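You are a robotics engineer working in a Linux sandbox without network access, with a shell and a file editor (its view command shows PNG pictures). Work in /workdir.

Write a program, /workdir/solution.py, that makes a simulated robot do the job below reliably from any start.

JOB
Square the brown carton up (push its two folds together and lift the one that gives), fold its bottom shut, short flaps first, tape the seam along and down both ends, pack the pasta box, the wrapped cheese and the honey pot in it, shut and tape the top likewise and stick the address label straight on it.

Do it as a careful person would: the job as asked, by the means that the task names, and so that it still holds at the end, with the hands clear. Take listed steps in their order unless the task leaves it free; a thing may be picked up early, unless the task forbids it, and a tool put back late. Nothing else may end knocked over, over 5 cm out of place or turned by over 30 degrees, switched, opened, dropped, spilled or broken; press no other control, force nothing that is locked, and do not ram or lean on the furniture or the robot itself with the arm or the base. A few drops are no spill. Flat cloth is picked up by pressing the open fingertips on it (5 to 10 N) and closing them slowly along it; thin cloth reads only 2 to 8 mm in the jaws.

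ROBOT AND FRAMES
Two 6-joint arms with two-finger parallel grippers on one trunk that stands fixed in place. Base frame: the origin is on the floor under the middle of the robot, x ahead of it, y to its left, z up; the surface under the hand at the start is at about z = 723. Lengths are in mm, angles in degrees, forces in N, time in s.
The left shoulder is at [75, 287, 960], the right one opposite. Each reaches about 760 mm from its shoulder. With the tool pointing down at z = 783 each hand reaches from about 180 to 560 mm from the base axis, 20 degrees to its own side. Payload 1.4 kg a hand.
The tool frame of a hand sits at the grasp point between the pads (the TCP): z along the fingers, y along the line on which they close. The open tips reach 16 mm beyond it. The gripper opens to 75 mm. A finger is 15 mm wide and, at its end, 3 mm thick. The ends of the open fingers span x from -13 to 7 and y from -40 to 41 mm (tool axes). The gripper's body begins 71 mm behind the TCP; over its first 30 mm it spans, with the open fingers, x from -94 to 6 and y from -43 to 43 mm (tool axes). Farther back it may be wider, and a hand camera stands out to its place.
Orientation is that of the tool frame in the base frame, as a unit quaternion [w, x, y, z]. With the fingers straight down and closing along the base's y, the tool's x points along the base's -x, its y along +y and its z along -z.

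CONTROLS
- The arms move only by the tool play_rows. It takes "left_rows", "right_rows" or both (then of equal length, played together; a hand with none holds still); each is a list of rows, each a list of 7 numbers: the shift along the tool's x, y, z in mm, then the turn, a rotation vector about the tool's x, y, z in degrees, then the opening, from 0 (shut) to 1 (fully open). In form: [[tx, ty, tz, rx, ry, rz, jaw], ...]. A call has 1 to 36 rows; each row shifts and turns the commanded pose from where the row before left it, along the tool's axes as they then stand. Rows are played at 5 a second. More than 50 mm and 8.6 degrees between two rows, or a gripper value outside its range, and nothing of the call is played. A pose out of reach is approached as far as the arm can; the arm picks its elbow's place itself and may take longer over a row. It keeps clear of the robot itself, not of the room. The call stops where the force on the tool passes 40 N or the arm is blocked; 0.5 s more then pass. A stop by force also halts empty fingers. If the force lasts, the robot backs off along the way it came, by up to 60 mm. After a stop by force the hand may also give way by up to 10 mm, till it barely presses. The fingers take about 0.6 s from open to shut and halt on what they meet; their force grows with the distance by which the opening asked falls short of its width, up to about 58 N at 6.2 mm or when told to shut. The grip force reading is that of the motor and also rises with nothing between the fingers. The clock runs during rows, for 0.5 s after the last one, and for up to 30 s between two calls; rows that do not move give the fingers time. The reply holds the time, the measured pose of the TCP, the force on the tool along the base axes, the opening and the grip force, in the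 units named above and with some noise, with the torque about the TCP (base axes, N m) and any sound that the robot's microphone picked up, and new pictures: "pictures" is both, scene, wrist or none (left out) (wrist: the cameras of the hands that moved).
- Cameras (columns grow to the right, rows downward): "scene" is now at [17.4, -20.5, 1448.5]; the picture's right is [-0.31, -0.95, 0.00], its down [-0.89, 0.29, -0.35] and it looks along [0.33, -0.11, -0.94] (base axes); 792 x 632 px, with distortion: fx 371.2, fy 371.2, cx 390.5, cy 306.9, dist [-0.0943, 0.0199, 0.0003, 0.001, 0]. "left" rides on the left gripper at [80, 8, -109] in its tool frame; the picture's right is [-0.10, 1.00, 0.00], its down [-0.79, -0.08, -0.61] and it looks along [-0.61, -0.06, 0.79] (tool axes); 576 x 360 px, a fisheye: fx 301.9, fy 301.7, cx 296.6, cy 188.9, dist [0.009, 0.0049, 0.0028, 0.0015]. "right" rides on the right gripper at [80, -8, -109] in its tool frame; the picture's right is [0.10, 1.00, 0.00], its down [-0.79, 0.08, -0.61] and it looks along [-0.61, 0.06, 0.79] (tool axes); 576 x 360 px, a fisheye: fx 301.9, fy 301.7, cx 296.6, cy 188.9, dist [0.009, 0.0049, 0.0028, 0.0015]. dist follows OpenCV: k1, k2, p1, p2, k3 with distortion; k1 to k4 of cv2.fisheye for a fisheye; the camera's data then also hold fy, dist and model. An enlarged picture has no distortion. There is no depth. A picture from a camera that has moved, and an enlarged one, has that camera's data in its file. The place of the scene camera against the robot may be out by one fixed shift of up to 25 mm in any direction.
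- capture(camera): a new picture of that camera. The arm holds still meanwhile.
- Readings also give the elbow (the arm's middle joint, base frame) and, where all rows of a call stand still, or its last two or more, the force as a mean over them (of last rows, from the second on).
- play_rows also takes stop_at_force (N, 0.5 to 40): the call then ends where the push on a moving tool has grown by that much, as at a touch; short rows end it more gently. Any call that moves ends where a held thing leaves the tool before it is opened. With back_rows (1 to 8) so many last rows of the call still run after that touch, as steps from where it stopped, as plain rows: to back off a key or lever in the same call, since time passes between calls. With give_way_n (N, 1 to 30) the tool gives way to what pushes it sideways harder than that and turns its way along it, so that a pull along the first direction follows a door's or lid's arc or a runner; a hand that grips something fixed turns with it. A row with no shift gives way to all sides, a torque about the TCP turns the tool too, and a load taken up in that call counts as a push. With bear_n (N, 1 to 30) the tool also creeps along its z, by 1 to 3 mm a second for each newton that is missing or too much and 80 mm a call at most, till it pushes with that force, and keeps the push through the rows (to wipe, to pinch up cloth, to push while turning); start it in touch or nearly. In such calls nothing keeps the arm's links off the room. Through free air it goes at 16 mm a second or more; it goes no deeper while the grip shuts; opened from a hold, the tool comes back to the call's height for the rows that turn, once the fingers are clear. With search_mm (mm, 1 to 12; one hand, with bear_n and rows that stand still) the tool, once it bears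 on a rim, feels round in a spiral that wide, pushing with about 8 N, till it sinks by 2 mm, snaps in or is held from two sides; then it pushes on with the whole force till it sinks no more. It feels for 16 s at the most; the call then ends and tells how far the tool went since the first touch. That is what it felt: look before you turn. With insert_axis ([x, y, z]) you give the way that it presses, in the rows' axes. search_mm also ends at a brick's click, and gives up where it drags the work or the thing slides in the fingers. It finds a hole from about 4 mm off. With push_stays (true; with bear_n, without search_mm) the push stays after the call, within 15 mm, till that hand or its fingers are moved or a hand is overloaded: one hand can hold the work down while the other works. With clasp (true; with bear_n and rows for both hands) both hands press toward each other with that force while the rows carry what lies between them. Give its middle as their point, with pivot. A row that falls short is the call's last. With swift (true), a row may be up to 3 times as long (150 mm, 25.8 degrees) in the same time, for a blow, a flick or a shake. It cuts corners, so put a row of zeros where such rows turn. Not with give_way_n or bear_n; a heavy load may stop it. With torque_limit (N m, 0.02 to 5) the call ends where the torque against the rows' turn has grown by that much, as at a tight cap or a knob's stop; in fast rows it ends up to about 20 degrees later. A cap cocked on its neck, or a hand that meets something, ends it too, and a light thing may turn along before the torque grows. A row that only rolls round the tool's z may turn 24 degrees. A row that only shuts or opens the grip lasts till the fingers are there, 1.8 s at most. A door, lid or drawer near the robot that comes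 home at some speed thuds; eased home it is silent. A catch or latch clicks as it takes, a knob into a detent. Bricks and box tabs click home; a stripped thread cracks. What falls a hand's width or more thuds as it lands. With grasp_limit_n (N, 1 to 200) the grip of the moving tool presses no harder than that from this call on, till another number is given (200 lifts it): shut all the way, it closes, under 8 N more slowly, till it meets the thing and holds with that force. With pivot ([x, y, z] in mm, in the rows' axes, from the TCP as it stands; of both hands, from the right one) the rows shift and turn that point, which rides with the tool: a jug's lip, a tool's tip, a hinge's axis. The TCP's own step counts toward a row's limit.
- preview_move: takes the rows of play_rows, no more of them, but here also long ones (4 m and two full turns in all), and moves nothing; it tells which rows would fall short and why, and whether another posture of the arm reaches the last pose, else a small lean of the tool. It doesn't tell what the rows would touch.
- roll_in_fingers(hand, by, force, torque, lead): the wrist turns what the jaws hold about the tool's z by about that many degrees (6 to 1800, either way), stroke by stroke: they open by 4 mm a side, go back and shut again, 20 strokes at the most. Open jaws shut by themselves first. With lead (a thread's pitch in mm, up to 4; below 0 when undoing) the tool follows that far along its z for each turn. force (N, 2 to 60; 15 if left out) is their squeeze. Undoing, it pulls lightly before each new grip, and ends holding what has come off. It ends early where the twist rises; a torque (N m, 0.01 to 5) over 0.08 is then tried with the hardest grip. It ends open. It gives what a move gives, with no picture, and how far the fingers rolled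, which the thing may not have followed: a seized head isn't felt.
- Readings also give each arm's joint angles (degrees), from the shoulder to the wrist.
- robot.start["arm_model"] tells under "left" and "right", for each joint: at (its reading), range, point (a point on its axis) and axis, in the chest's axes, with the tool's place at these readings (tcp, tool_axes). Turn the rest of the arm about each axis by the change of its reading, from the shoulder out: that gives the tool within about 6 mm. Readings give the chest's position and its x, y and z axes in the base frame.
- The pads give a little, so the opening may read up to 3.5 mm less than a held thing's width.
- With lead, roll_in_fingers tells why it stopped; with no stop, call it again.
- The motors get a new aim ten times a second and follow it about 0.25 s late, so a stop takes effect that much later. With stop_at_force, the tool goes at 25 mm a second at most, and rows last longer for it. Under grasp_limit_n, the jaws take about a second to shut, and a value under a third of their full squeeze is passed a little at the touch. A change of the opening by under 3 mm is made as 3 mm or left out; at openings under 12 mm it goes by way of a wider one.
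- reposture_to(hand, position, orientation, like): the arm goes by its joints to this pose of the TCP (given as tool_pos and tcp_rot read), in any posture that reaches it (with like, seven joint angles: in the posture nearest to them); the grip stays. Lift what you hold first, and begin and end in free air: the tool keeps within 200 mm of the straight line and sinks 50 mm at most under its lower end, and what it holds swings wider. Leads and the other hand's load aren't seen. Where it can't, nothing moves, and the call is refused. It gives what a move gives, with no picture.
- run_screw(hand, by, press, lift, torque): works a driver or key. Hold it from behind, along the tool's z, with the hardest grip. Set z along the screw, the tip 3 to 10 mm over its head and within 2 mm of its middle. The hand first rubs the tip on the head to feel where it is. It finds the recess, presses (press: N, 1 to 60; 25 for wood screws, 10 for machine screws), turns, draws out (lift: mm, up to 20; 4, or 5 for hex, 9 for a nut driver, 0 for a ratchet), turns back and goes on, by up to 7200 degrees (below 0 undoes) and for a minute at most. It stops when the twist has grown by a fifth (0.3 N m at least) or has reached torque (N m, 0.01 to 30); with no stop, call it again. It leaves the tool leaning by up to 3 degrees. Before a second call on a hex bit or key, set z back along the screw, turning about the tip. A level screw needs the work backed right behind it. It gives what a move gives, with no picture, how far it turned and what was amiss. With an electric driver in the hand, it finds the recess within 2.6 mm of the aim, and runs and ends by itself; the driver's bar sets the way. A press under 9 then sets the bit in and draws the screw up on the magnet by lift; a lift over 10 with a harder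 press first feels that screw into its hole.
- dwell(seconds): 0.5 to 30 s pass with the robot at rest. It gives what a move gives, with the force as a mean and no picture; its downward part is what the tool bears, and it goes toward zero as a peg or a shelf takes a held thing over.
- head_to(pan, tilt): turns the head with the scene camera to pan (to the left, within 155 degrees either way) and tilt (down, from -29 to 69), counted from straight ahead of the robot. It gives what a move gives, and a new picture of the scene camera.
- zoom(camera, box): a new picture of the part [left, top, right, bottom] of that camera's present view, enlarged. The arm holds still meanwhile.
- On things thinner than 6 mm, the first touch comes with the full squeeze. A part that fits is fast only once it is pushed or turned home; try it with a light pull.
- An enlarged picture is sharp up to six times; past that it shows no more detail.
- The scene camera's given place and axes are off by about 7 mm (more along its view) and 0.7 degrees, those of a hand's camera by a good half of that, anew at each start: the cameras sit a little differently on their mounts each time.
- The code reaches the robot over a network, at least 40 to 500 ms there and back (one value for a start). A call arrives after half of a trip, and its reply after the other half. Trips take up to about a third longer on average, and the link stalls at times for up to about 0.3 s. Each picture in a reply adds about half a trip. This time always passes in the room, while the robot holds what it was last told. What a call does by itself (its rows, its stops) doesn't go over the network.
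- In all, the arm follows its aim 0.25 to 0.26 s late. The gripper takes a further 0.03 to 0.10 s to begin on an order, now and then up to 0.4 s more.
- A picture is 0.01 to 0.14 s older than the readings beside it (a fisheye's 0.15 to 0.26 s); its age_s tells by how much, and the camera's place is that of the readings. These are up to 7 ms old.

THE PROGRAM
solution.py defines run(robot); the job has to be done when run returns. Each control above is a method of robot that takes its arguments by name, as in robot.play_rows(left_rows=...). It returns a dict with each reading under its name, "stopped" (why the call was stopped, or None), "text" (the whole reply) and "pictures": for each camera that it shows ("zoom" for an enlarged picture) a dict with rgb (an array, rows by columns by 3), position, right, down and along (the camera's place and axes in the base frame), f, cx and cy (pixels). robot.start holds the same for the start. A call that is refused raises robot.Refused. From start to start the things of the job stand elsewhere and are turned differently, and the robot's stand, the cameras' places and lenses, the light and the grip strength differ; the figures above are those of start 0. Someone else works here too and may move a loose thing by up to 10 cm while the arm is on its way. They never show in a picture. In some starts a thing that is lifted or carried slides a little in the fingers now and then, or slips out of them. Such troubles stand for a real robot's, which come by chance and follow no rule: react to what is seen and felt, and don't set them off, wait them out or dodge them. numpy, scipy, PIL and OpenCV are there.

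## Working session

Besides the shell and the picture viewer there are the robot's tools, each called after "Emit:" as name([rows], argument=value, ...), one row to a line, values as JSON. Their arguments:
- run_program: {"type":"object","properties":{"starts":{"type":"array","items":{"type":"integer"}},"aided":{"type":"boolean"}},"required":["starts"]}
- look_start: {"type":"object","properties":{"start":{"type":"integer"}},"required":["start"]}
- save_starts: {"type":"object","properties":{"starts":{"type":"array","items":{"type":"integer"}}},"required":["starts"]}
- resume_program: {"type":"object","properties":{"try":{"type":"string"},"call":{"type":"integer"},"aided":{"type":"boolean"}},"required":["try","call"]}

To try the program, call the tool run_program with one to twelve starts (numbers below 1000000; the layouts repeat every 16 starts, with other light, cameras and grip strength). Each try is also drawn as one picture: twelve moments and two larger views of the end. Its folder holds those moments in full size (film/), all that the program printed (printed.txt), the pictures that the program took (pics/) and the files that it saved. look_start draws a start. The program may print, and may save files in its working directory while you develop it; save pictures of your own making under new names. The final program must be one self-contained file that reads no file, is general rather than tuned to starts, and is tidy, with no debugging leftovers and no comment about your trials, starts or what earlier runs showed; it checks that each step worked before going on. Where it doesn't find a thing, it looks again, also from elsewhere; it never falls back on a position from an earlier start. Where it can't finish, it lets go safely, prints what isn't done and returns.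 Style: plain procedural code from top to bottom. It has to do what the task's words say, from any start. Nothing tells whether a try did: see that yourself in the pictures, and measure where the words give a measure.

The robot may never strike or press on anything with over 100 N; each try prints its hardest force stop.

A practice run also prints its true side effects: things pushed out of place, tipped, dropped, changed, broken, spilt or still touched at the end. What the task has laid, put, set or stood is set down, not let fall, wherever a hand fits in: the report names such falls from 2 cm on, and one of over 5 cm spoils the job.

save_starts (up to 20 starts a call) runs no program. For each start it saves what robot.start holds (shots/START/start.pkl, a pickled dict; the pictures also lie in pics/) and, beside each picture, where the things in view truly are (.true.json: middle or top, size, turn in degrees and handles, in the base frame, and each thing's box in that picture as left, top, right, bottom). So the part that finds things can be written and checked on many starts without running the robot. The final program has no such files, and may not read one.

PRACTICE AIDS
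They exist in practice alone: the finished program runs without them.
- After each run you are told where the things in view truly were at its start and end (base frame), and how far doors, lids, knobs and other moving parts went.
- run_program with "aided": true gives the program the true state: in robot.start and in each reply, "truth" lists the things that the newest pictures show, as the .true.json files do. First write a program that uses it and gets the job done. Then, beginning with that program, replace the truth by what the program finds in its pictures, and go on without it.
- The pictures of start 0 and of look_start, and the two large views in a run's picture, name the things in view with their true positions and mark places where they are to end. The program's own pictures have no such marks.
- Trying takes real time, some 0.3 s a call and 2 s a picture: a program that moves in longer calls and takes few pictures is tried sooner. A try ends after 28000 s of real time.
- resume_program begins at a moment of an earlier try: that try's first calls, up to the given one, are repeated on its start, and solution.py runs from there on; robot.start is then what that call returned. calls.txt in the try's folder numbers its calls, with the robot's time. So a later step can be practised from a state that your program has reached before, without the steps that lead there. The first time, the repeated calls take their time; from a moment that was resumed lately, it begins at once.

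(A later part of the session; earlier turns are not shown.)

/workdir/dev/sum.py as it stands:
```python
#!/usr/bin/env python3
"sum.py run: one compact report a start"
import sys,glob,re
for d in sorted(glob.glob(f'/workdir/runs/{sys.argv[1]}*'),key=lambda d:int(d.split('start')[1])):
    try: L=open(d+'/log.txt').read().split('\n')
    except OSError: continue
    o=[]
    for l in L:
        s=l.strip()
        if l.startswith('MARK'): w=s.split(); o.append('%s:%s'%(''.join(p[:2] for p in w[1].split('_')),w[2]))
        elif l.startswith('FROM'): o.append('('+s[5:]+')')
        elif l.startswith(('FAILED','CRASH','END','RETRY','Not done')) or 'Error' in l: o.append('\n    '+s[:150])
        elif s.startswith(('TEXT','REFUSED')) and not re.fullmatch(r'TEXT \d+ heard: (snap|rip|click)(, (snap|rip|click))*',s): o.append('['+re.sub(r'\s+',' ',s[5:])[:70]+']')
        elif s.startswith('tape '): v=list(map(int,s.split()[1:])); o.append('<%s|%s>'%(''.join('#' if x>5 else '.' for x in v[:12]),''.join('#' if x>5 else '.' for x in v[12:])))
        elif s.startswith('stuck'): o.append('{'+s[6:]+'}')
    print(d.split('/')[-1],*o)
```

Emit:
run_program(starts=[32,49,43,44,45,47,36,38,39,40,42,34], aided=true)

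```text
start 32: the program ran to its end; ended at 2951 s after 1317 calls; force stops 0; side effects: none; picture: runs/104_start32/film.png
truly, at the start (base frame, mm): brown carton middle [355.0, -35.0, 725.0], turned -90.0 degrees; pasta box middle [340.0, 210.0, 750.0], turned -87.0 degrees; brown carton inside top [310.0, -35.0, 806.0], turned -90.0 degrees; wrapped cheese middle [230.0, 200.0, 740.0], turned -147.0 degrees; honey pot middle [317.0, -559.0, 751.0], turned -86.0 degrees; address label middle [480.0, 200.0, 795.0], turned -90.0 degrees; brown carton back wall middle [355.0, -195.0, 734.0], turned to 178.0 degrees (shut 90.0, open 0.0); brown carton back bottom flap middle [264.0, -195.0, 734.0], turned to 0.0 degrees (shut 90.0, open 0.0); brown carton front bottom flap middle [264.0, -35.0, 725.0], turned to 0.0 degrees (shut 90.0, open 0.0); brown carton left bottom flap middle [268.0, 5.0, 731.0], turned to 0.0 degrees (shut 90.0, open 0.0); brown carton left wall middle [355.0, 5.0, 731.0], turned to 2.0 degrees (shut 90.0, open 0.0); brown carton back top flap middle [446.0, -195.0, 734.0], turned to 0.0 degrees (shut 90.0, open 0.0); brown carton front top flap middle [446.0, -35.0, 725.0], turned to 0.0 degrees (shut 90.0, open 0.0); brown carton left top flap middle [442.0, 5.0, 731.0], turned to 0.0 degrees (shut 90.0, open 0.0); label feeder middle [506.0, 200.0, 757.0], turned -90.0 degrees; red tape gun middle [358.0, -420.0, 749.0], turned 0.0 degrees
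truly, at the end (base frame, mm): brown carton middle [481.0, 75.0, 775.0], turned 13.0 degrees; pasta box middle [528.0, -54.0, 759.0], turned 13.0 degrees; wrapped cheese middle [489.0, 16.0, 750.0], turned -168.0 degrees; address label middle [495.0, 31.0, 828.0], turned -79.0 degrees; red tape gun middle [369.0, -423.0, 749.0], turned 0.0 degrees; carton leaflet middle [649.0, -425.0, 853.0], turned -90.0 degrees
truly, parts that move: brown carton back wall turns from 90 (shut) to 0 (open) degrees: 178 at the start, 45 to 178 on the way, 90.4 at the end; brown carton back bottom flap turns from 90 (shut) to 0 (open) degrees: 0 at the start, -5.6 to 91.2 on the way, 90 at the end; brown carton front bottom flap turns from 90 (shut) to 0 (open) degrees: 0 at the start, 0 to 91.2 on the way, 90 at the end; brown carton left bottom flap turns from 90 (shut) to 0 (open) degrees: 0 at the start, 0 to 167.3 on the way, 89.7 at the end; brown carton left wall turns from 90 (shut) to 0 (open) degrees: 2 at the start, 2 to 135 on the way, 89.6 at the end; brown carton back top flap turns from 90 (shut) to 0 (open) degrees: 0 at the start, -50.1 to 90.3 on the way, 90 at the end; brown carton front top flap turns from 90 (shut) to 0 (open) degrees: 0 at the start, -51.1 to 90.8 on the way, 90.3 at the end; brown carton left top flap turns from 90 (shut) to 0 (open) degrees: 0 at the start, -0.7 to 161.6 on the way, 98.5 at the end

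start 49: the program ran to its end; ended at 2299 s after 1293 calls; force stops 0; side effects: none; picture: runs/104_start49/film.png
truly, at the start (base frame, mm): brown carton middle [347.0, -33.0, 725.0], turned -71.0 degrees; pasta box middle [466.0, 378.0, 750.0], turned -25.0 degrees; brown carton inside top [305.0, -48.0, 806.0], turned -71.0 degrees; wrapped cheese middle [313.0, 285.0, 740.0], turned -74.0 degrees; honey pot middle [277.0, -519.0, 751.0], turned 102.0 degrees; address label middle [634.0, 184.0, 795.0], turned -87.0 degrees; brown carton back bottom flap middle [314.0, -214.0, 734.0], turned to 0.0 degrees (shut 90.0, open 0.0); brown carton front bottom flap middle [261.0, -63.0, 725.0], turned to 0.0 degrees (shut 90.0, open 0.0); brown carton back wall middle [400.0, -184.0, 734.0], turned to 178.0 degrees (shut 90.0, open 0.0); brown carton left bottom flap middle [251.0, -24.0, 731.0], turned to 0.0 degrees (shut 90.0, open 0.0); brown carton left wall middle [334.0, 5.0, 731.0], turned to 2.0 degrees (shut 90.0, open 0.0); brown carton back top flap middle [486.0, -154.0, 734.0], turned to 0.0 degrees (shut 90.0, open 0.0); brown carton front top flap middle [433.0, -3.0, 725.0], turned to 0.0 degrees (shut 90.0, open 0.0); brown carton left top flap middle [416.0, 34.0, 731.0], turned to 0.0 degrees (shut 90.0, open 0.0); red tape gun middle [406.0, -376.0, 749.0], turned 0.0 degrees
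truly, at the end (base frame, mm): brown carton middle [478.0, 77.0, 775.0], turned 14.0 degrees; pasta box middle [526.0, -51.0, 759.0], turned 14.0 degrees; wrapped cheese middle [491.0, 17.0, 750.0], turned 13.0 degrees; address label middle [486.0, 38.0, 828.0], turned -78.0 degrees; red tape gun middle [406.0, -375.0, 749.0], turned 0.0 degrees
truly, parts that move: brown carton back bottom flap turns from 90 (shut) to 0 (open) degrees: 0 at the start, -6.5 to 90.6 on the way, 90 at the end; brown carton front bottom flap turns from 90 (shut) to 0 (open) degrees: 0 at the start, 0 to 90.8 on the way, 90 at the end; brown carton back wall turns from 90 (shut) to 0 (open) degrees: 178 at the start, 45 to 178 on the way, 89.1 at the end; brown carton left bottom flap turns from 90 (shut) to 0 (open) degrees: 0 at the start, 0 to 161.3 on the way, 89.7 at the end; brown carton left wall turns from 90 (shut) to 0 (open) degrees: 2 at the start, 2 to 135 on the way, 90.9 at the end; brown carton back top flap turns from 90 (shut) to 0 (open) degrees: 0 at the start, -50.7 to 90.3 on the way, 90.1 at the end; brown carton front top flap turns from 90 (shut) to 0 (open) degrees: 0 at the start, -50.8 to 90.6 on the way, 90.3 at the end; brown carton left top flap turns from 90 (shut) to 0 (open) degrees: 0 at the start, -3.1 to 160.9 on the way, 98 at the end

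start 43: the program ran to its end; ended at 1707 s after 745 calls; force stops 0; side effects: none; picture: runs/104_start43/film.png
truly, at the start (base frame, mm): brown carton middle [423.0, 155.0, 725.0], turned -75.0 degrees; pasta box middle [380.0, 426.0, 750.0], turned 135.0 degrees; brown carton inside top [380.0, 144.0, 806.0], turned -75.0 degrees; wrapped cheese middle [404.0, 553.0, 740.0], turned 29.0 degrees; honey pot middle [355.0, -373.0, 751.0], turned -99.0 degrees; address label middle [521.0, 421.0, 795.0], turned -115.0 degrees; brown carton back bottom flap middle [376.0, -23.0, 734.0], turned to 0.0 degrees (shut 90.0, open 0.0); brown carton front bottom flap middle [334.0, 131.0, 725.0], turned to 0.0 degrees (shut 90.0, open 0.0); brown carton left bottom flap middle [328.0, 171.0, 731.0], turned to 0.0 degrees (shut 90.0, open 0.0); brown carton back wall middle [464.0, 1.0, 734.0], turned to 178.0 degrees (shut 90.0, open 0.0); brown carton left wall middle [412.0, 194.0, 731.0], turned to 2.0 degrees (shut 90.0, open 0.0); brown carton back top flap middle [552.0, 24.0, 734.0], turned to 0.0 degrees (shut 90.0, open 0.0); red tape gun middle [400.0, -229.0, 749.0], turned 3.0 degrees; brown carton front top flap middle [511.0, 179.0, 725.0], turned to 0.0 degrees (shut 90.0, open 0.0); brown carton left top flap middle [497.0, 216.0, 731.0], turned to 0.0 degrees (shut 90.0, open 0.0)
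truly, at the end (base frame, mm): brown carton middle [487.0, 141.0, 775.0], turned 15.0 degrees; pasta box middle [539.0, 14.0, 759.0], turned -165.0 degrees; wrapped cheese middle [497.0, 83.0, 750.0], turned 15.0 degrees; address label middle [495.0, 103.0, 828.0], turned -73.0 degrees; label feeder middle [545.0, 410.0, 757.0], turned -115.0 degrees; red tape gun middle [412.0, -230.0, 749.0], turned 3.0 degrees
truly, parts that move: brown carton back bottom flap turns from 90 (shut) to 0 (open) degrees: 0 at the start, -5 to 90.8 on the way, 90 at the end; brown carton front bottom flap turns from 90 (shut) to 0 (open) degrees: 0 at the start, 0 to 90.9 on the way, 90 at the end; brown carton left bottom flap turns from 90 (shut) to 0 (open) degrees: 0 at the start, 0 to 163.1 on the way, 89.7 at the end; brown carton back wall turns from 90 (shut) to 0 (open) degrees: 178 at the start, 45 to 178 on the way, 89.3 at the end; brown carton left wall turns from 90 (shut) to 0 (open) degrees: 2 at the start, 2 to 135 on the way, 90.7 at the end; brown carton back top flap turns from 90 (shut) to 0 (open) degrees: 0 at the start, -52.3 to 90.3 on the way, 90.1 at the end; brown carton front top flap turns from 90 (shut) to 0 (open) degrees: 0 at the start, -52.3 to 90.8 on the way, 90.2 at the end; brown carton left top flap turns from 90 (shut) to 0 (open) degrees: 0 at the start, -5.6 to 163.7 on the way, 99.9 at the end

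start 44: the program ran to its end; ended at 1539 s after 689 calls; force stops 0; side effects: none; picture: runs/104_start44/film.png
truly, at the start (base frame, mm): brown carton middle [450.0, 67.0, 725.0], turned -87.0 degrees; pasta box middle [507.0, 426.0, 750.0], turned 89.0 degrees; brown carton inside top [406.0, 65.0, 806.0], turned -87.0 degrees; wrapped cheese middle [390.0, 324.0, 740.0], turned -136.0 degrees; honey pot middle [480.0, -476.0, 751.0], turned -87.0 degrees; address label middle [664.0, 313.0, 795.0], turned -95.0 degrees; brown carton back bottom flap middle [368.0, -97.0, 734.0], turned to 0.0 degrees (shut 90.0, open 0.0); brown carton front bottom flap middle [359.0, 62.0, 725.0], turned to 0.0 degrees (shut 90.0, open 0.0); brown carton left bottom flap middle [361.0, 102.0, 731.0], turned to 0.0 degrees (shut 90.0, open 0.0); brown carton back wall middle [459.0, -92.0, 734.0], turned to 178.0 degrees (shut 90.0, open 0.0); brown carton left wall middle [448.0, 107.0, 731.0], turned to 2.0 degrees (shut 90.0, open 0.0); brown carton left top flap middle [535.0, 112.0, 731.0], turned to 0.0 degrees (shut 90.0, open 0.0); brown carton back top flap middle [550.0, -88.0, 734.0], turned to 0.0 degrees (shut 90.0, open 0.0); brown carton front top flap middle [541.0, 72.0, 725.0], turned to 0.0 degrees (shut 90.0, open 0.0); label feeder middle [689.0, 310.0, 757.0], turned -95.0 degrees; red tape gun middle [489.0, -322.0, 749.0], turned 0.0 degrees
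truly, at the end (base frame, mm): brown carton middle [482.0, 128.0, 775.0], turned 14.0 degrees; pasta box middle [539.0, 3.0, 759.0], turned 14.0 degrees; wrapped cheese middle [499.0, 68.0, 750.0], turned -165.0 degrees; address label middle [493.0, 87.0, 828.0], turned -75.0 degrees; red tape gun middle [492.0, -321.0, 749.0], turned -1.0 degrees
truly, parts that move: brown carton back bottom flap turns from 90 (shut) to 0 (open) degrees: 0 at the start, -6.4 to 90.5 on the way, 90 at the end; brown carton front bottom flap turns from 90 (shut) to 0 (open) degrees: 0 at the start, 0 to 90.5 on the way, 90 at the end; brown carton left bottom flap turns from 90 (shut) to 0 (open) degrees: 0 at the start, -1.2 to 160.6 on the way, 89.7 at the end; brown carton back wall turns from 90 (shut) to 0 (open) degrees: 178 at the start, 45 to 178 on the way, 92.3 at the end; brown carton left wall turns from 90 (shut) to 0 (open) degrees: 2 at the start, 2 to 135 on the way, 87.7 at the end; brown carton left top flap turns from 90 (shut) to 0 (open) degrees: 0 at the start, -3.6 to 160.9 on the way, 98.2 at the end; brown carton back top flap turns from 90 (shut) to 0 (open) degrees: 0 at the start, -49.9 to 90.3 on the way, 90.1 at the end; brown carton front top flap turns from 90 (shut) to 0 (open) degrees: 0 at the start, -52.6 to 90.5 on the way, 90.3 at the end

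start 45: the program ran to its end; ended at 1563 s after 715 calls; force stops 1, the hardest at 40 N; side effects: none; picture: runs/104_start45/film.png
truly, at the start (base frame, mm): pasta box middle [471.0, 286.0, 750.0], turned 88.0 degrees; brown carton inside top [410.0, 65.0, 806.0], turned -90.0 degrees; wrapped cheese middle [341.0, 289.0, 740.0], turned 23.0 degrees; honey pot middle [375.0, -431.0, 751.0], turned 39.0 degrees; address label middle [580.0, 300.0, 795.0], turned -90.0 degrees; brown carton back bottom flap middle [364.0, -95.0, 734.0], turned to 0.0 degrees (shut 90.0, open 0.0); brown carton left bottom flap middle [368.0, 105.0, 731.0], turned to 0.0 degrees (shut 90.0, open 0.0); brown carton front bottom flap middle [364.0, 65.0, 725.0], turned to 0.0 degrees (shut 90.0, open 0.0); brown carton back wall middle [455.0, -95.0, 734.0], turned to 178.0 degrees (shut 90.0, open 0.0); brown carton left wall middle [455.0, 105.0, 731.0], turned to 2.0 degrees (shut 90.0, open 0.0); brown carton left top flap middle [542.0, 105.0, 731.0], turned to 0.0 degrees (shut 90.0, open 0.0); brown carton back top flap middle [546.0, -95.0, 734.0], turned to 0.0 degrees (shut 90.0, open 0.0); brown carton front top flap middle [546.0, 65.0, 725.0], turned to 0.0 degrees (shut 90.0, open 0.0); label feeder middle [606.0, 300.0, 757.0], turned -90.0 degrees; red tape gun middle [458.0, -320.0, 749.0], turned 0.0 degrees
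truly, at the end (base frame, mm): brown carton middle [481.0, 128.0, 775.0], turned 14.0 degrees; pasta box middle [536.0, 2.0, 759.0], turned 14.0 degrees; wrapped cheese middle [497.0, 68.0, 750.0], turned 14.0 degrees; address label middle [492.0, 89.0, 828.0], turned -76.0 degrees; red tape gun middle [505.0, -376.0, 749.0], turned -3.0 degrees; label feeder middle [606.0, 300.0, 757.0], turned -90.0 degrees
truly, parts that move: brown carton back bottom flap turns from 90 (shut) to 0 (open) degrees: 0 at the start, -5.7 to 90.5 on the way, 90 at the end; brown carton left bottom flap turns from 90 (shut) to 0 (open) degrees: 0 at the start, 0 to 160.7 on the way, 89.7 at the end; brown carton front bottom flap turns from 90 (shut) to 0 (open) degrees: 0 at the start, 0 to 90.7 on the way, 90 at the end; brown carton back wall turns from 90 (shut) to 0 (open) degrees: 178 at the start, 45 to 178 on the way, 92.4 at the end; brown carton left wall turns from 90 (shut) to 0 (open) degrees: 2 at the start, 2 to 135 on the way, 87.6 at the end; brown carton left top flap turns from 90 (shut) to 0 (open) degrees: 0 at the start, -3.7 to 158.2 on the way, 96.4 at the end; brown carton back top flap turns from 90 (shut) to 0 (open) degrees: 0 at the start, -48.7 to 90.3 on the way, 90.2 at the end; brown carton front top flap turns from 90 (shut) to 0 (open) degrees: 0 at the start, -53 to 90.4 on the way, 90.2 at the end

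start 47: the program ran to its end; ended at 1360 s after 632 calls; force stops 0; side effects: none; picture: runs/104_start47/film.png
truly, at the start (base frame, mm): pasta box middle [294.0, 333.0, 750.0], turned 56.0 degrees; brown carton inside top [389.0, 115.0, 806.0], turned -98.0 degrees; wrapped cheese middle [317.0, 467.0, 740.0], turned -90.0 degrees; honey pot middle [435.0, -445.0, 751.0], turned 113.0 degrees; address label middle [511.0, 359.0, 795.0], turned -82.0 degrees; brown carton back bottom flap middle [322.0, -37.0, 734.0], turned to 0.0 degrees (shut 90.0, open 0.0); brown carton back wall middle [412.0, -49.0, 734.0], turned to 178.0 degrees (shut 90.0, open 0.0); brown carton front bottom flap middle [343.0, 121.0, 725.0], turned to 0.0 degrees (shut 90.0, open 0.0); brown carton left bottom flap middle [352.0, 160.0, 731.0], turned to 0.0 degrees (shut 90.0, open 0.0); brown carton left wall middle [439.0, 149.0, 731.0], turned to 2.0 degrees (shut 90.0, open 0.0); brown carton back top flap middle [503.0, -62.0, 734.0], turned to 0.0 degrees (shut 90.0, open 0.0); brown carton front top flap middle [524.0, 97.0, 725.0], turned to 0.0 degrees (shut 90.0, open 0.0); brown carton left top flap middle [526.0, 137.0, 731.0], turned to 0.0 degrees (shut 90.0, open 0.0); label feeder middle [537.0, 363.0, 757.0], turned -82.0 degrees; red tape gun middle [429.0, -296.0, 749.0], turned -1.0 degrees
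truly, at the end (base frame, mm): brown carton middle [485.0, 140.0, 775.0], turned 17.0 degrees; pasta box middle [541.0, 15.0, 759.0], turned 17.0 degrees; wrapped cheese middle [499.0, 82.0, 750.0], turned -164.0 degrees; address label middle [493.0, 104.0, 828.0], turned -73.0 degrees; red tape gun middle [432.0, -295.0, 749.0], turned -1.0 degrees; label feeder middle [537.0, 363.0, 757.0], turned -82.0 degrees
truly, parts that move: brown carton back bottom flap turns from 90 (shut) to 0 (open) degrees: 0 at the start, -4.5 to 91 on the way, 90 at the end; brown carton back wall turns from 90 (shut) to 0 (open) degrees: 178 at the start, 45 to 178 on the way, 89.9 at the end; brown carton front bottom flap turns from 90 (shut) to 0 (open) degrees: 0 at the start, 0 to 91 on the way, 90 at the end; brown carton left bottom flap turns from 90 (shut) to 0 (open) degrees: 0 at the start, 0 to 162.1 on the way, 89.7 at the end; brown carton left wall turns from 90 (shut) to 0 (open) degrees: 2 at the start, 2 to 135 on the way, 90.1 at the end; brown carton back top flap turns from 90 (shut) to 0 (open) degrees: 0 at the start, -49.3 to 90.3 on the way, 90.1 at the end; brown carton front top flap turns from 90 (shut) to 0 (open) degrees: 0 at the start, -52.7 to 90.6 on the way, 90.3 at the end; brown carton left top flap turns from 90 (shut) to 0 (open) degrees: 0 at the start, -3.9 to 163.6 on the way, 99.8 at the end

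start 36: the program ran to its end; ended at 1653 s after 678 calls; force stops 0; side effects: none; picture: runs/104_start36/film.png
truly, at the start (base frame, mm): brown carton middle [381.0, -36.0, 725.0], turned -99.0 degrees; pasta box middle [370.0, 260.0, 750.0], turned -82.0 degrees; brown carton inside top [337.0, -29.0, 806.0], turned -99.0 degrees; wrapped cheese middle [320.0, 405.0, 740.0], turned -13.0 degrees; honey pot middle [408.0, -543.0, 751.0], turned -33.0 degrees; address label middle [562.0, 274.0, 795.0], turned -70.0 degrees; brown carton back bottom flap middle [267.0, -180.0, 734.0], turned to 0.0 degrees (shut 90.0, open 0.0); brown carton back wall middle [357.0, -194.0, 734.0], turned to 178.0 degrees (shut 90.0, open 0.0); brown carton front bottom flap middle [291.0, -22.0, 725.0], turned to 0.0 degrees (shut 90.0, open 0.0); brown carton left bottom flap middle [301.0, 17.0, 731.0], turned to 0.0 degrees (shut 90.0, open 0.0); brown carton left wall middle [387.0, 4.0, 731.0], turned to 2.0 degrees (shut 90.0, open 0.0); brown carton back top flap middle [447.0, -208.0, 734.0], turned to 0.0 degrees (shut 90.0, open 0.0); brown carton front top flap middle [471.0, -50.0, 725.0], turned to 0.0 degrees (shut 90.0, open 0.0); brown carton left top flap middle [474.0, -9.0, 731.0], turned to 0.0 degrees (shut 90.0, open 0.0); label feeder middle [586.0, 283.0, 757.0], turned -70.0 degrees; red tape gun middle [398.0, -394.0, 749.0], turned 9.0 degrees
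truly, at the end (base frame, mm): brown carton middle [481.0, 85.0, 775.0], turned 17.0 degrees; pasta box middle [540.0, -38.0, 759.0], turned 17.0 degrees; wrapped cheese middle [493.0, 28.0, 750.0], turned 17.0 degrees; address label middle [494.0, 44.0, 828.0], turned -73.0 degrees; red tape gun middle [398.0, -409.0, 749.0], turned 0.0 degrees; label feeder middle [586.0, 283.0, 757.0], turned -70.0 degrees
truly, parts that move: brown carton back bottom flap turns from 90 (shut) to 0 (open) degrees: 0 at the start, -5.1 to 90.6 on the way, 90 at the end; brown carton back wall turns from 90 (shut) to 0 (open) degrees: 178 at the start, 45 to 178 on the way, 88.6 at the end; brown carton front bottom flap turns from 90 (shut) to 0 (open) degrees: 0 at the start, 0 to 90.7 on the way, 90 at the end; brown carton left bottom flap turns from 90 (shut) to 0 (open) degrees: 0 at the start, -1.1 to 162.7 on the way, 89.7 at the end; brown carton left wall turns from 90 (shut) to 0 (open) degrees: 2 at the start, 2 to 135 on the way, 91.4 at the end; brown carton back top flap turns from 90 (shut) to 0 (open) degrees: 0 at the start, -50.5 to 90.3 on the way, 90.1 at the end; brown carton front top flap turns from 90 (shut) to 0 (open) degrees: 0 at the start, -52.6 to 90.4 on the way, 90.3 at the end; brown carton left top flap turns from 90 (shut) to 0 (open) degrees: 0 at the start, -3.3 to 162.9 on the way, 99.4 at the end

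start 38: the program ran to its end; ended at 719 s after 342 calls; force stops 0; side effects: none; picture: runs/104_start38/film.png
truly, at the start (base frame, mm): brown carton middle [367.0, 33.0, 725.0], turned -83.0 degrees; pasta box middle [402.0, 379.0, 750.0], turned 109.0 degrees; brown carton inside top [323.0, 27.0, 806.0], turned -83.0 degrees; wrapped cheese middle [277.0, 313.0, 740.0], turned -92.0 degrees; honey pot middle [313.0, -483.0, 751.0], turned 83.0 degrees; address label middle [539.0, 347.0, 795.0], turned -113.0 degrees; brown carton back bottom flap middle [295.0, -137.0, 734.0], turned to 0.0 degrees (shut 90.0, open 0.0); brown carton front bottom flap middle [277.0, 22.0, 725.0], turned to 0.0 degrees (shut 90.0, open 0.0); brown carton left bottom flap middle [276.0, 62.0, 731.0], turned to 0.0 degrees (shut 90.0, open 0.0); brown carton back wall middle [386.0, -126.0, 734.0], turned to 178.0 degrees (shut 90.0, open 0.0); brown carton left wall middle [362.0, 72.0, 731.0], turned to 2.0 degrees (shut 90.0, open 0.0); brown carton back top flap middle [477.0, -115.0, 734.0], turned to 0.0 degrees (shut 90.0, open 0.0); brown carton left top flap middle [449.0, 83.0, 731.0], turned to 0.0 degrees (shut 90.0, open 0.0); brown carton front top flap middle [458.0, 43.0, 725.0], turned to 0.0 degrees (shut 90.0, open 0.0); label feeder middle [563.0, 337.0, 757.0], turned -113.0 degrees; red tape gun middle [418.0, -326.0, 749.0], turned -1.0 degrees
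truly, at the end (base frame, mm): brown carton middle [500.0, 150.0, 854.0], turned -172.0 degrees; pasta box middle [402.0, 379.0, 750.0], turned 109.0 degrees; brown carton inside top [512.0, 69.0, 899.0], turned -172.0 degrees; wrapped cheese middle [277.0, 313.0, 740.0], turned -92.0 degrees; honey pot middle [313.0, -483.0, 751.0], turned 83.0 degrees; address label middle [539.0, 347.0, 795.0], turned -113.0 degrees; label feeder middle [563.0, 337.0, 757.0], turned -113.0 degrees
truly, parts that move: brown carton back bottom flap turns from 90 (shut) to 0 (open) degrees: 0 at the start, -5.2 to 90.8 on the way, 90.6 at the end; brown carton front bottom flap turns from 90 (shut) to 0 (open) degrees: 0 at the start, 0 to 90.8 on the way, 90.8 at the end; brown carton left bottom flap turns from 90 (shut) to 0 (open) degrees: 0 at the start, -0.7 to 159.7 on the way, 97.9 at the end; brown carton back wall turns from 90 (shut) to 0 (open) degrees: 178 at the start, 45 to 178 on the way, 89.7 at the end; brown carton left wall turns from 90 (shut) to 0 (open) degrees: 2 at the start, 2 to 135 on the way, 90.3 at the end; brown carton back top flap turns from 90 (shut) to 0 (open) degrees: 0 at the start, 0 to 5.7 on the way, 0.6 at the end; brown carton left top flap turns from 90 (shut) to 0 (open) degrees: 0 at the start, 0 to 3 on the way, 3 at the end; brown carton front top flap turns from 90 (shut) to 0 (open) degrees: 0 at the start, -3.5 to 1.6 on the way, 1.6 at the end

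start 39: the program ran to its end; ended at 1467 s after 672 calls; force stops 0; side effects: none; picture: runs/104_start39/film.png
truly, at the start (base frame, mm): brown carton middle [317.0, 16.0, 725.0], turned -84.0 degrees; pasta box middle [403.0, 271.0, 750.0], turned 16.0 degrees; brown carton inside top [273.0, 11.0, 806.0], turned -84.0 degrees; wrapped cheese middle [271.0, 323.0, 740.0], turned -164.0 degrees; honey pot middle [339.0, -452.0, 751.0], turned 59.0 degrees; address label middle [564.0, 333.0, 795.0], turned -112.0 degrees; brown carton front bottom flap middle [226.0, 6.0, 725.0], turned to 0.0 degrees (shut 90.0, open 0.0); brown carton back bottom flap middle [243.0, -153.0, 734.0], turned to 0.0 degrees (shut 90.0, open 0.0); brown carton back wall middle [334.0, -143.0, 734.0], turned to 178.0 degrees (shut 90.0, open 0.0); brown carton left bottom flap middle [226.0, 47.0, 731.0], turned to 0.0 degrees (shut 90.0, open 0.0); brown carton left wall middle [313.0, 56.0, 731.0], turned to 2.0 degrees (shut 90.0, open 0.0); brown carton left top flap middle [400.0, 65.0, 731.0], turned to 0.0 degrees (shut 90.0, open 0.0); brown carton front top flap middle [408.0, 26.0, 725.0], turned to 0.0 degrees (shut 90.0, open 0.0); brown carton back top flap middle [425.0, -133.0, 734.0], turned to 0.0 degrees (shut 90.0, open 0.0); label feeder middle [588.0, 324.0, 757.0], turned -112.0 degrees; red tape gun middle [409.0, -320.0, 749.0], turned 0.0 degrees
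truly, at the end (base frame, mm): brown carton middle [493.0, 127.0, 775.0], turned 17.0 degrees; pasta box middle [551.0, 3.0, 759.0], turned 17.0 degrees; wrapped cheese middle [503.0, 66.0, 750.0], turned -163.0 degrees; address label middle [501.0, 86.0, 828.0], turned -72.0 degrees; red tape gun middle [409.0, -322.0, 749.0], turned -1.0 degrees; label feeder middle [588.0, 324.0, 757.0], turned -112.0 degrees
truly, parts that move: brown carton front bottom flap turns from 90 (shut) to 0 (open) degrees: 0 at the start, 0 to 90.8 on the way, 90 at the end; brown carton back bottom flap turns from 90 (shut) to 0 (open) degrees: 0 at the start, -5.3 to 90.9 on the way, 90 at the end; brown carton back wall turns from 90 (shut) to 0 (open) degrees: 178 at the start, 45 to 178 on the way, 89.1 at the end; brown carton left bottom flap turns from 90 (shut) to 0 (open) degrees: 0 at the start, -0.9 to 161.8 on the way, 89.7 at the end; brown carton left wall turns from 90 (shut) to 0 (open) degrees: 2 at the start, 2 to 135 on the way, 90.9 at the end; brown carton left top flap turns from 90 (shut) to 0 (open) degrees: 0 at the start, 0 to 158.6 on the way, 96.7 at the end; brown carton front top flap turns from 90 (shut) to 0 (open) degrees: 0 at the start, -54.8 to 90.5 on the way, 90.3 at the end; brown carton back top flap turns from 90 (shut) to 0 (open) degrees: 0 at the start, -49.4 to 90.3 on the way, 90.1 at the end

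start 40: the program ran to its end; ended at 1438 s after 632 calls; force stops 0; side effects: none; picture: runs/104_start40/film.png
truly, at the start (base frame, mm): pasta box middle [392.0, 477.0, 750.0], turned -6.0 degrees; brown carton inside top [460.0, 115.0, 806.0], turned -90.0 degrees; wrapped cheese middle [414.0, 325.0, 740.0], turned -175.0 degrees; honey pot middle [376.0, -453.0, 751.0], turned 50.0 degrees; address label middle [630.0, 350.0, 795.0], turned -90.0 degrees; brown carton back bottom flap middle [414.0, -45.0, 734.0], turned to 0.0 degrees (shut 90.0, open 0.0); brown carton front bottom flap middle [414.0, 115.0, 725.0], turned to 0.0 degrees (shut 90.0, open 0.0); brown carton left bottom flap middle [418.0, 155.0, 731.0], turned to 0.0 degrees (shut 90.0, open 0.0); brown carton back wall middle [505.0, -45.0, 734.0], turned to 178.0 degrees (shut 90.0, open 0.0); brown carton left wall middle [505.0, 155.0, 731.0], turned to 2.0 degrees (shut 90.0, open 0.0); brown carton back top flap middle [596.0, -45.0, 734.0], turned to 0.0 degrees (shut 90.0, open 0.0); red tape gun middle [508.0, -270.0, 749.0], turned 0.0 degrees; brown carton front top flap middle [596.0, 115.0, 725.0], turned to 0.0 degrees (shut 90.0, open 0.0); brown carton left top flap middle [592.0, 155.0, 731.0], turned to 0.0 degrees (shut 90.0, open 0.0)
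truly, at the end (base frame, mm): brown carton middle [478.0, 138.0, 775.0], turned 18.0 degrees; pasta box middle [532.0, 13.0, 759.0], turned 18.0 degrees; wrapped cheese middle [493.0, 77.0, 750.0], turned -162.0 degrees; address label middle [491.0, 100.0, 828.0], turned -72.0 degrees; red tape gun middle [515.0, -273.0, 749.0], turned 0.0 degrees
truly, parts that move: brown carton back bottom flap turns from 90 (shut) to 0 (open) degrees: 0 at the start, -5.4 to 90.6 on the way, 90 at the end; brown carton front bottom flap turns from 90 (shut) to 0 (open) degrees: 0 at the start, 0 to 90.8 on the way, 90 at the end; brown carton left bottom flap turns from 90 (shut) to 0 (open) degrees: 0 at the start, 0 to 161.4 on the way, 89.7 at the end; brown carton back wall turns from 90 (shut) to 0 (open) degrees: 178 at the start, 45 to 178 on the way, 88.8 at the end; brown carton left wall turns from 90 (shut) to 0 (open) degrees: 2 at the start, 2 to 135 on the way, 91.2 at the end; brown carton back top flap turns from 90 (shut) to 0 (open) degrees: 0 at the start, -48.6 to 90.3 on the way, 90.1 at the end; brown carton front top flap turns from 90 (shut) to 0 (open) degrees: 0 at the start, -51.3 to 90.8 on the way, 90.2 at the end; brown carton left top flap turns from 90 (shut) to 0 (open) degrees: 0 at the start, -3.6 to 160.4 on the way, 97.8 at the end

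start 42: the program ran to its end; ended at 1336 s after 638 calls; force stops 0; side effects: none; picture: runs/104_start42/film.png
truly, at the start (base frame, mm): brown carton middle [451.0, 112.0, 725.0], turned -91.0 degrees; pasta box middle [517.0, 396.0, 750.0], turned 133.0 degrees; brown carton inside top [407.0, 114.0, 806.0], turned -91.0 degrees; wrapped cheese middle [321.0, 364.0, 740.0], turned 144.0 degrees; honey pot middle [398.0, -456.0, 751.0], turned 46.0 degrees; address label middle [665.0, 279.0, 795.0], turned -112.0 degrees; brown carton back bottom flap middle [356.0, -45.0, 734.0], turned to 0.0 degrees (shut 90.0, open 0.0); brown carton back wall middle [448.0, -47.0, 734.0], turned to 178.0 degrees (shut 90.0, open 0.0); brown carton left bottom flap middle [365.0, 155.0, 731.0], turned to 0.0 degrees (shut 90.0, open 0.0); brown carton front bottom flap middle [360.0, 115.0, 725.0], turned to 0.0 degrees (shut 90.0, open 0.0); brown carton left wall middle [452.0, 153.0, 731.0], turned to 2.0 degrees (shut 90.0, open 0.0); brown carton left top flap middle [540.0, 150.0, 731.0], turned to 0.0 degrees (shut 90.0, open 0.0); brown carton back top flap middle [539.0, -50.0, 734.0], turned to 0.0 degrees (shut 90.0, open 0.0); brown carton front top flap middle [543.0, 110.0, 725.0], turned to 0.0 degrees (shut 90.0, open 0.0); red tape gun middle [443.0, -330.0, 749.0], turned 4.0 degrees; label feeder middle [689.0, 269.0, 757.0], turned -112.0 degrees
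truly, at the end (base frame, mm): brown carton middle [483.0, 134.0, 775.0], turned 14.0 degrees; pasta box middle [539.0, 8.0, 759.0], turned -166.0 degrees; wrapped cheese middle [501.0, 75.0, 750.0], turned -166.0 degrees; address label middle [497.0, 97.0, 828.0], turned -76.0 degrees; red tape gun middle [443.0, -332.0, 749.0], turned 3.0 degrees
truly, parts that move: brown carton back bottom flap turns from 90 (shut) to 0 (open) degrees: 0 at the start, -4.7 to 90.7 on the way, 90 at the end; brown carton back wall turns from 90 (shut) to 0 (open) degrees: 178 at the start, 45 to 178 on the way, 92.4 at the end; brown carton left bottom flap turns from 90 (shut) to 0 (open) degrees: 0 at the start, 0 to 161.9 on the way, 89.7 at the end; brown carton front bottom flap turns from 90 (shut) to 0 (open) degrees: 0 at the start, 0 to 90.6 on the way, 90 at the end; brown carton left wall turns from 90 (shut) to 0 (open) degrees: 2 at the start, 2 to 135 on the way, 87.6 at the end; brown carton left top flap turns from 90 (shut) to 0 (open) degrees: 0 at the start, -2.1 to 165.1 on the way, 100.7 at the end; brown carton back top flap turns from 90 (shut) to 0 (open) degrees: 0 at the start, -50.3 to 90.3 on the way, 90.1 at the end; brown carton front top flap turns from 90 (shut) to 0 (open) degrees: 0 at the start, -52.3 to 90.5 on the way, 90.3 at the end

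start 34: the program ran to its end; ended at 1432 s after 637 calls; force stops 0; side effects: none; picture: runs/104_start34/film.png
truly, at the start (base frame, mm): pasta box middle [483.0, 317.0, 750.0], turned 14.0 degrees; brown carton inside top [503.0, 112.0, 806.0], turned -116.0 degrees; wrapped cheese middle [380.0, 429.0, 740.0], turned -72.0 degrees; honey pot middle [539.0, -402.0, 751.0], turned 1.0 degrees; address label middle [729.0, 291.0, 795.0], turned -79.0 degrees; brown carton right bottom flap middle [378.0, -50.0, 728.0], turned to -0.0 degrees (shut 90.0, open 0.0); brown carton back bottom flap middle [392.0, -12.0, 734.0], turned to 0.0 degrees (shut 90.0, open 0.0); brown carton back wall middle [474.0, -52.0, 734.0], turned to 178.0 degrees (shut 90.0, open 0.0); brown carton front bottom flap middle [461.0, 132.0, 725.0], turned to 0.0 degrees (shut 90.0, open 0.0); brown carton back top flap middle [556.0, -91.0, 734.0], turned to 0.0 degrees (shut 90.0, open 0.0); brown carton left bottom flap middle [482.0, 166.0, 731.0], turned to 0.0 degrees (shut 90.0, open 0.0); brown carton left wall middle [561.0, 128.0, 731.0], turned to 2.0 degrees (shut 90.0, open 0.0); red tape gun middle [519.0, -293.0, 749.0], turned -1.0 degrees; brown carton front top flap middle [626.0, 53.0, 725.0], turned to 0.0 degrees (shut 90.0, open 0.0)
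truly, at the end (base frame, mm): brown carton middle [488.0, 127.0, 775.0], turned 14.0 degrees; pasta box middle [535.0, -2.0, 759.0], turned 14.0 degrees; wrapped cheese middle [500.0, 67.0, 750.0], turned 13.0 degrees; address label middle [496.0, 88.0, 828.0], turned -78.0 degrees; red tape gun middle [527.0, -293.0, 749.0], turned -1.0 degrees
truly, parts that move: brown carton right bottom flap turns from 90 (shut) to 0 (open) degrees: -0 at the start, -0 to 161.1 on the way, 89.7 at the end; brown carton back bottom flap turns from 90 (shut) to 0 (open) degrees: 0 at the start, -4.9 to 91 on the way, 90 at the end; brown carton back wall turns from 90 (shut) to 0 (open) degrees: 178 at the start, 45 to 178 on the way, 90.1 at the end; brown carton front bottom flap turns from 90 (shut) to 0 (open) degrees: 0 at the start, 0 to 91 on the way, 90 at the end; brown carton back top flap turns from 90 (shut) to 0 (open) degrees: 0 at the start, -52.1 to 90.4 on the way, 90.1 at the end; brown carton left bottom flap turns from 90 (shut) to 0 (open) degrees: 0 at the start, 0 to 164.3 on the way, 89.7 at the end; brown carton left wall turns from 90 (shut) to 0 (open) degrees: 2 at the start, 2 to 135 on the way, 89.9 at the end; brown carton front top flap turns from 90 (shut) to 0 (open) degrees: 0 at the start, -51.1 to 90.7 on the way, 90.3 at the end
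```

```bash
cd /workdir && python3 dev/sum.py 104 | cut -c1-700
```

```text
104_start32 ca:52 su:63 squp:113 stup:130 
    RETRY fold_bottom 183 the short flaps do not stay down 
    RETRY fold_bottom 243 the short flaps do not stay down 
    RETRY fold_bottom 302 the short flaps do not stay down 
    RETRY fold_bottom 362 the short flaps do not stay down fobo:450 [456 right hand out of reach, approached as far as the arm can: row 3 (] 
    RETRY tape_seam 475 the tape gun has slid too far in the fingers [486 right hand out of reach, approached as far as the arm can: row 1 (] [487 right hand out of reach, approached as far as the arm can: row 1 (] [488 right hand out of reach, approached as far as the arm can: row 1 (] [489 right hand out of reach, approached as far as the arm can: row 1 (] [490 right hand out of reach, approached as far as the arm can: row 1 (] [491 right hand out of reach, approached as far as the arm can: row 1 (] [492 right hand out of reach, approached as far as the arm can: row 1 (] [493 right hand out of reach, approached as far as the arm can: row 1 (] [494 right hand out of reach, approached as far
    RETRY tape_seam 508 the tape gun is not to be seen [520 right hand out of reach, approached as far as the arm can: row 1 (] [521 right hand out of reach, approached as far as the arm can: row 1 (] [522 right hand out of reach, approached as far as the arm can: row 1 (] [523 right hand out of reach, approached as far as the arm can: row 1 (] [524 right hand out of reach, approached as far as the arm can: row 1 (] [525 right hand out of reach, approached as far as the arm can: row 1 (] [526 right hand out of reach, approached as far as the arm can: row 1 (] [527 right hand out of reach, approached as far as the arm can: row 1 (] [528 right hand out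 of reach, approached as far as the arm ca
    RETRY pack 759 the left hand has lost its hold pa:859 foto:911 [924 stopped in row 7 (right hand): the held thing left the tool; the c] 
    RETRY tape_seam 925 the right hand has lost its hold <############|####.#.....#> <############|####.##.##.#> <############|###..##....#> 
    RETRY tape_seam 1267 the tape has not taken all along <############|######.#.#.#> tato:1274 {[ 2.6 -3.   0. ] -1.6 0.65 1.00} stla:1316 
    END
104_start34 ca:52 su:63 squp:97 stup:114 fobo:159 <############|#######.....> tabo:270 tuov:304 pa:430 foto:479 <############|########...#> tato:594 {[-0.9  4.5  0. ] -1.8 0.86 1.00} stla:636 
    END
104_start36 ca:52 su:63 squp:111 stup:128 fobo:193 <############|#######.....> tabo:306 tuov:343 pa:471 foto:521 <############|############> tato:634 {[1.8 0.2 0. ] -0.2 0.78 1.00} stla:677 
    END
104_start38 ca:52 su:63 squp:95 stup:111 fobo:173 [274 heard: thud | stopped in row 8 (right hand): the held thing left t] 
    RETRY tape_seam 275 the right hand has lost its hold <############|#######.....> 
    RETRY tape_seam 292 the tape gun is not to be seen <############|#######.....> 
    RETRY tape_seam 307 the tape gun is not to be seen <############|#######.....> 
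    RETRY tape_seam 322 the tape gun is not to be seen <############|#######.....> 
    RETRY tape_seam 337 the tape gun is not to be seen 
    FAILED tape_bottom 341
104_start39 ca:52 su:63 squp:111 stup:128 fobo:190 <############|#######.....> tabo:304 tuov:338 pa:473 foto:522 <############|############> tato:628 {[-3.6  2.4  0. ] 0.6 0.70 1.00} stla:671 
    END
104_start40 ca:52 su:63 squp:98 stup:115 fobo:162 <############|#######.....> tabo:271 tuov:304 pa:427 foto:476 <############|#########..#> tato:586 {[2.2 3.5 0. ] 0.3 0.83 1.00} stla:631 
    END
104_start42 ca:52 su:63 squp:98 stup:116 fobo:164 <############|#######.....> tabo:274 tuov:306 pa:429 foto:479 <############|############> tato:590 {[0.5 4.9 0. ] 0.4 0.76 1.00} stla:637 
    END
104_start43 ca:52 su:63 squp:115 stup:135 fobo:184 <############|#######.....> tabo:300 tuov:333 pa:459 foto:509 <############|#####......#> <############|#######....#> tato:697 {[-2.6  5.2  0. ] 2.0 0.76 1.00} stla:744 
    END
104_start44 ca:52 su:63 squp:97 stup:113 fobo:179 
    RETRY tape_seam 192 the tape gun has slid too far in the fingers <############|#######.....> tabo:319 tuov:353 pa:481 foto:532 <############|#######.###.> tato:643 {[-3.4  1.1  0. ] 0.5 0.76 1.00} stla:688 
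    END
104_start45 ca:52 su:63 [89 stopped in row 19 (right hand): the force on the tool passed its li] 
    RETRY square_up 89 stopped in row 19 (right hand): the force on the tool passed its limit at 40 N (the readings are from after th squp:113 stup:133 fobo:186 <############|#######.....> tabo:300 tuov:337 pa:498 foto:550 [646 right hand out of reach, approached as far as the arm can: row 2 (] [647 right hand out of reach, approached as far as the arm can: row 1 (] [648 right hand out of reach, approached as far as the arm can: row 1 (] [650 right hand out of reach, approached as far as the arm can: row 1 (] [651 right hand out of reach, approached as far as the arm can: row 2 (] [663 heard: thud] <############|###########.> tato:668 {[-2.8  3.2  0. ] 0.4 0.79 1.00} stla:714 
    END
104_start47 ca:52 su:63 squp:98 stup:117 fobo:169 <############|#######.....> tabo:278 tuov:312 pa:430 foto:479 <############|############> tato:587 {[-3.5  6.8  0. ] 0.1 0.68 1.00} stla:631 
    END
104_start49 ca:52 su:70 squp:113 stup:129 fobo:174 
    RETRY tape_seam 265 the tape does not take on the carton's end 
    RETRY tape_seam 371 the tape does not take on the carton's end 
    RETRY tape_seam 476 the tape does not take on the carton's end <############|#######.....> tabo:607 tuov:644 pa:793 foto:843 
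    RETRY tape_seam 923 the tape does not take on the carton's end 
    RETRY tape_seam 1023 the tape does not take on the carton's end 
    RETRY tape_seam 1123 the tape does not take on the carton's end <############|############> tato:1250 {[-1.1  3.2  0. ] -1.8 0.76 1.00} stla:1292 
    END
```

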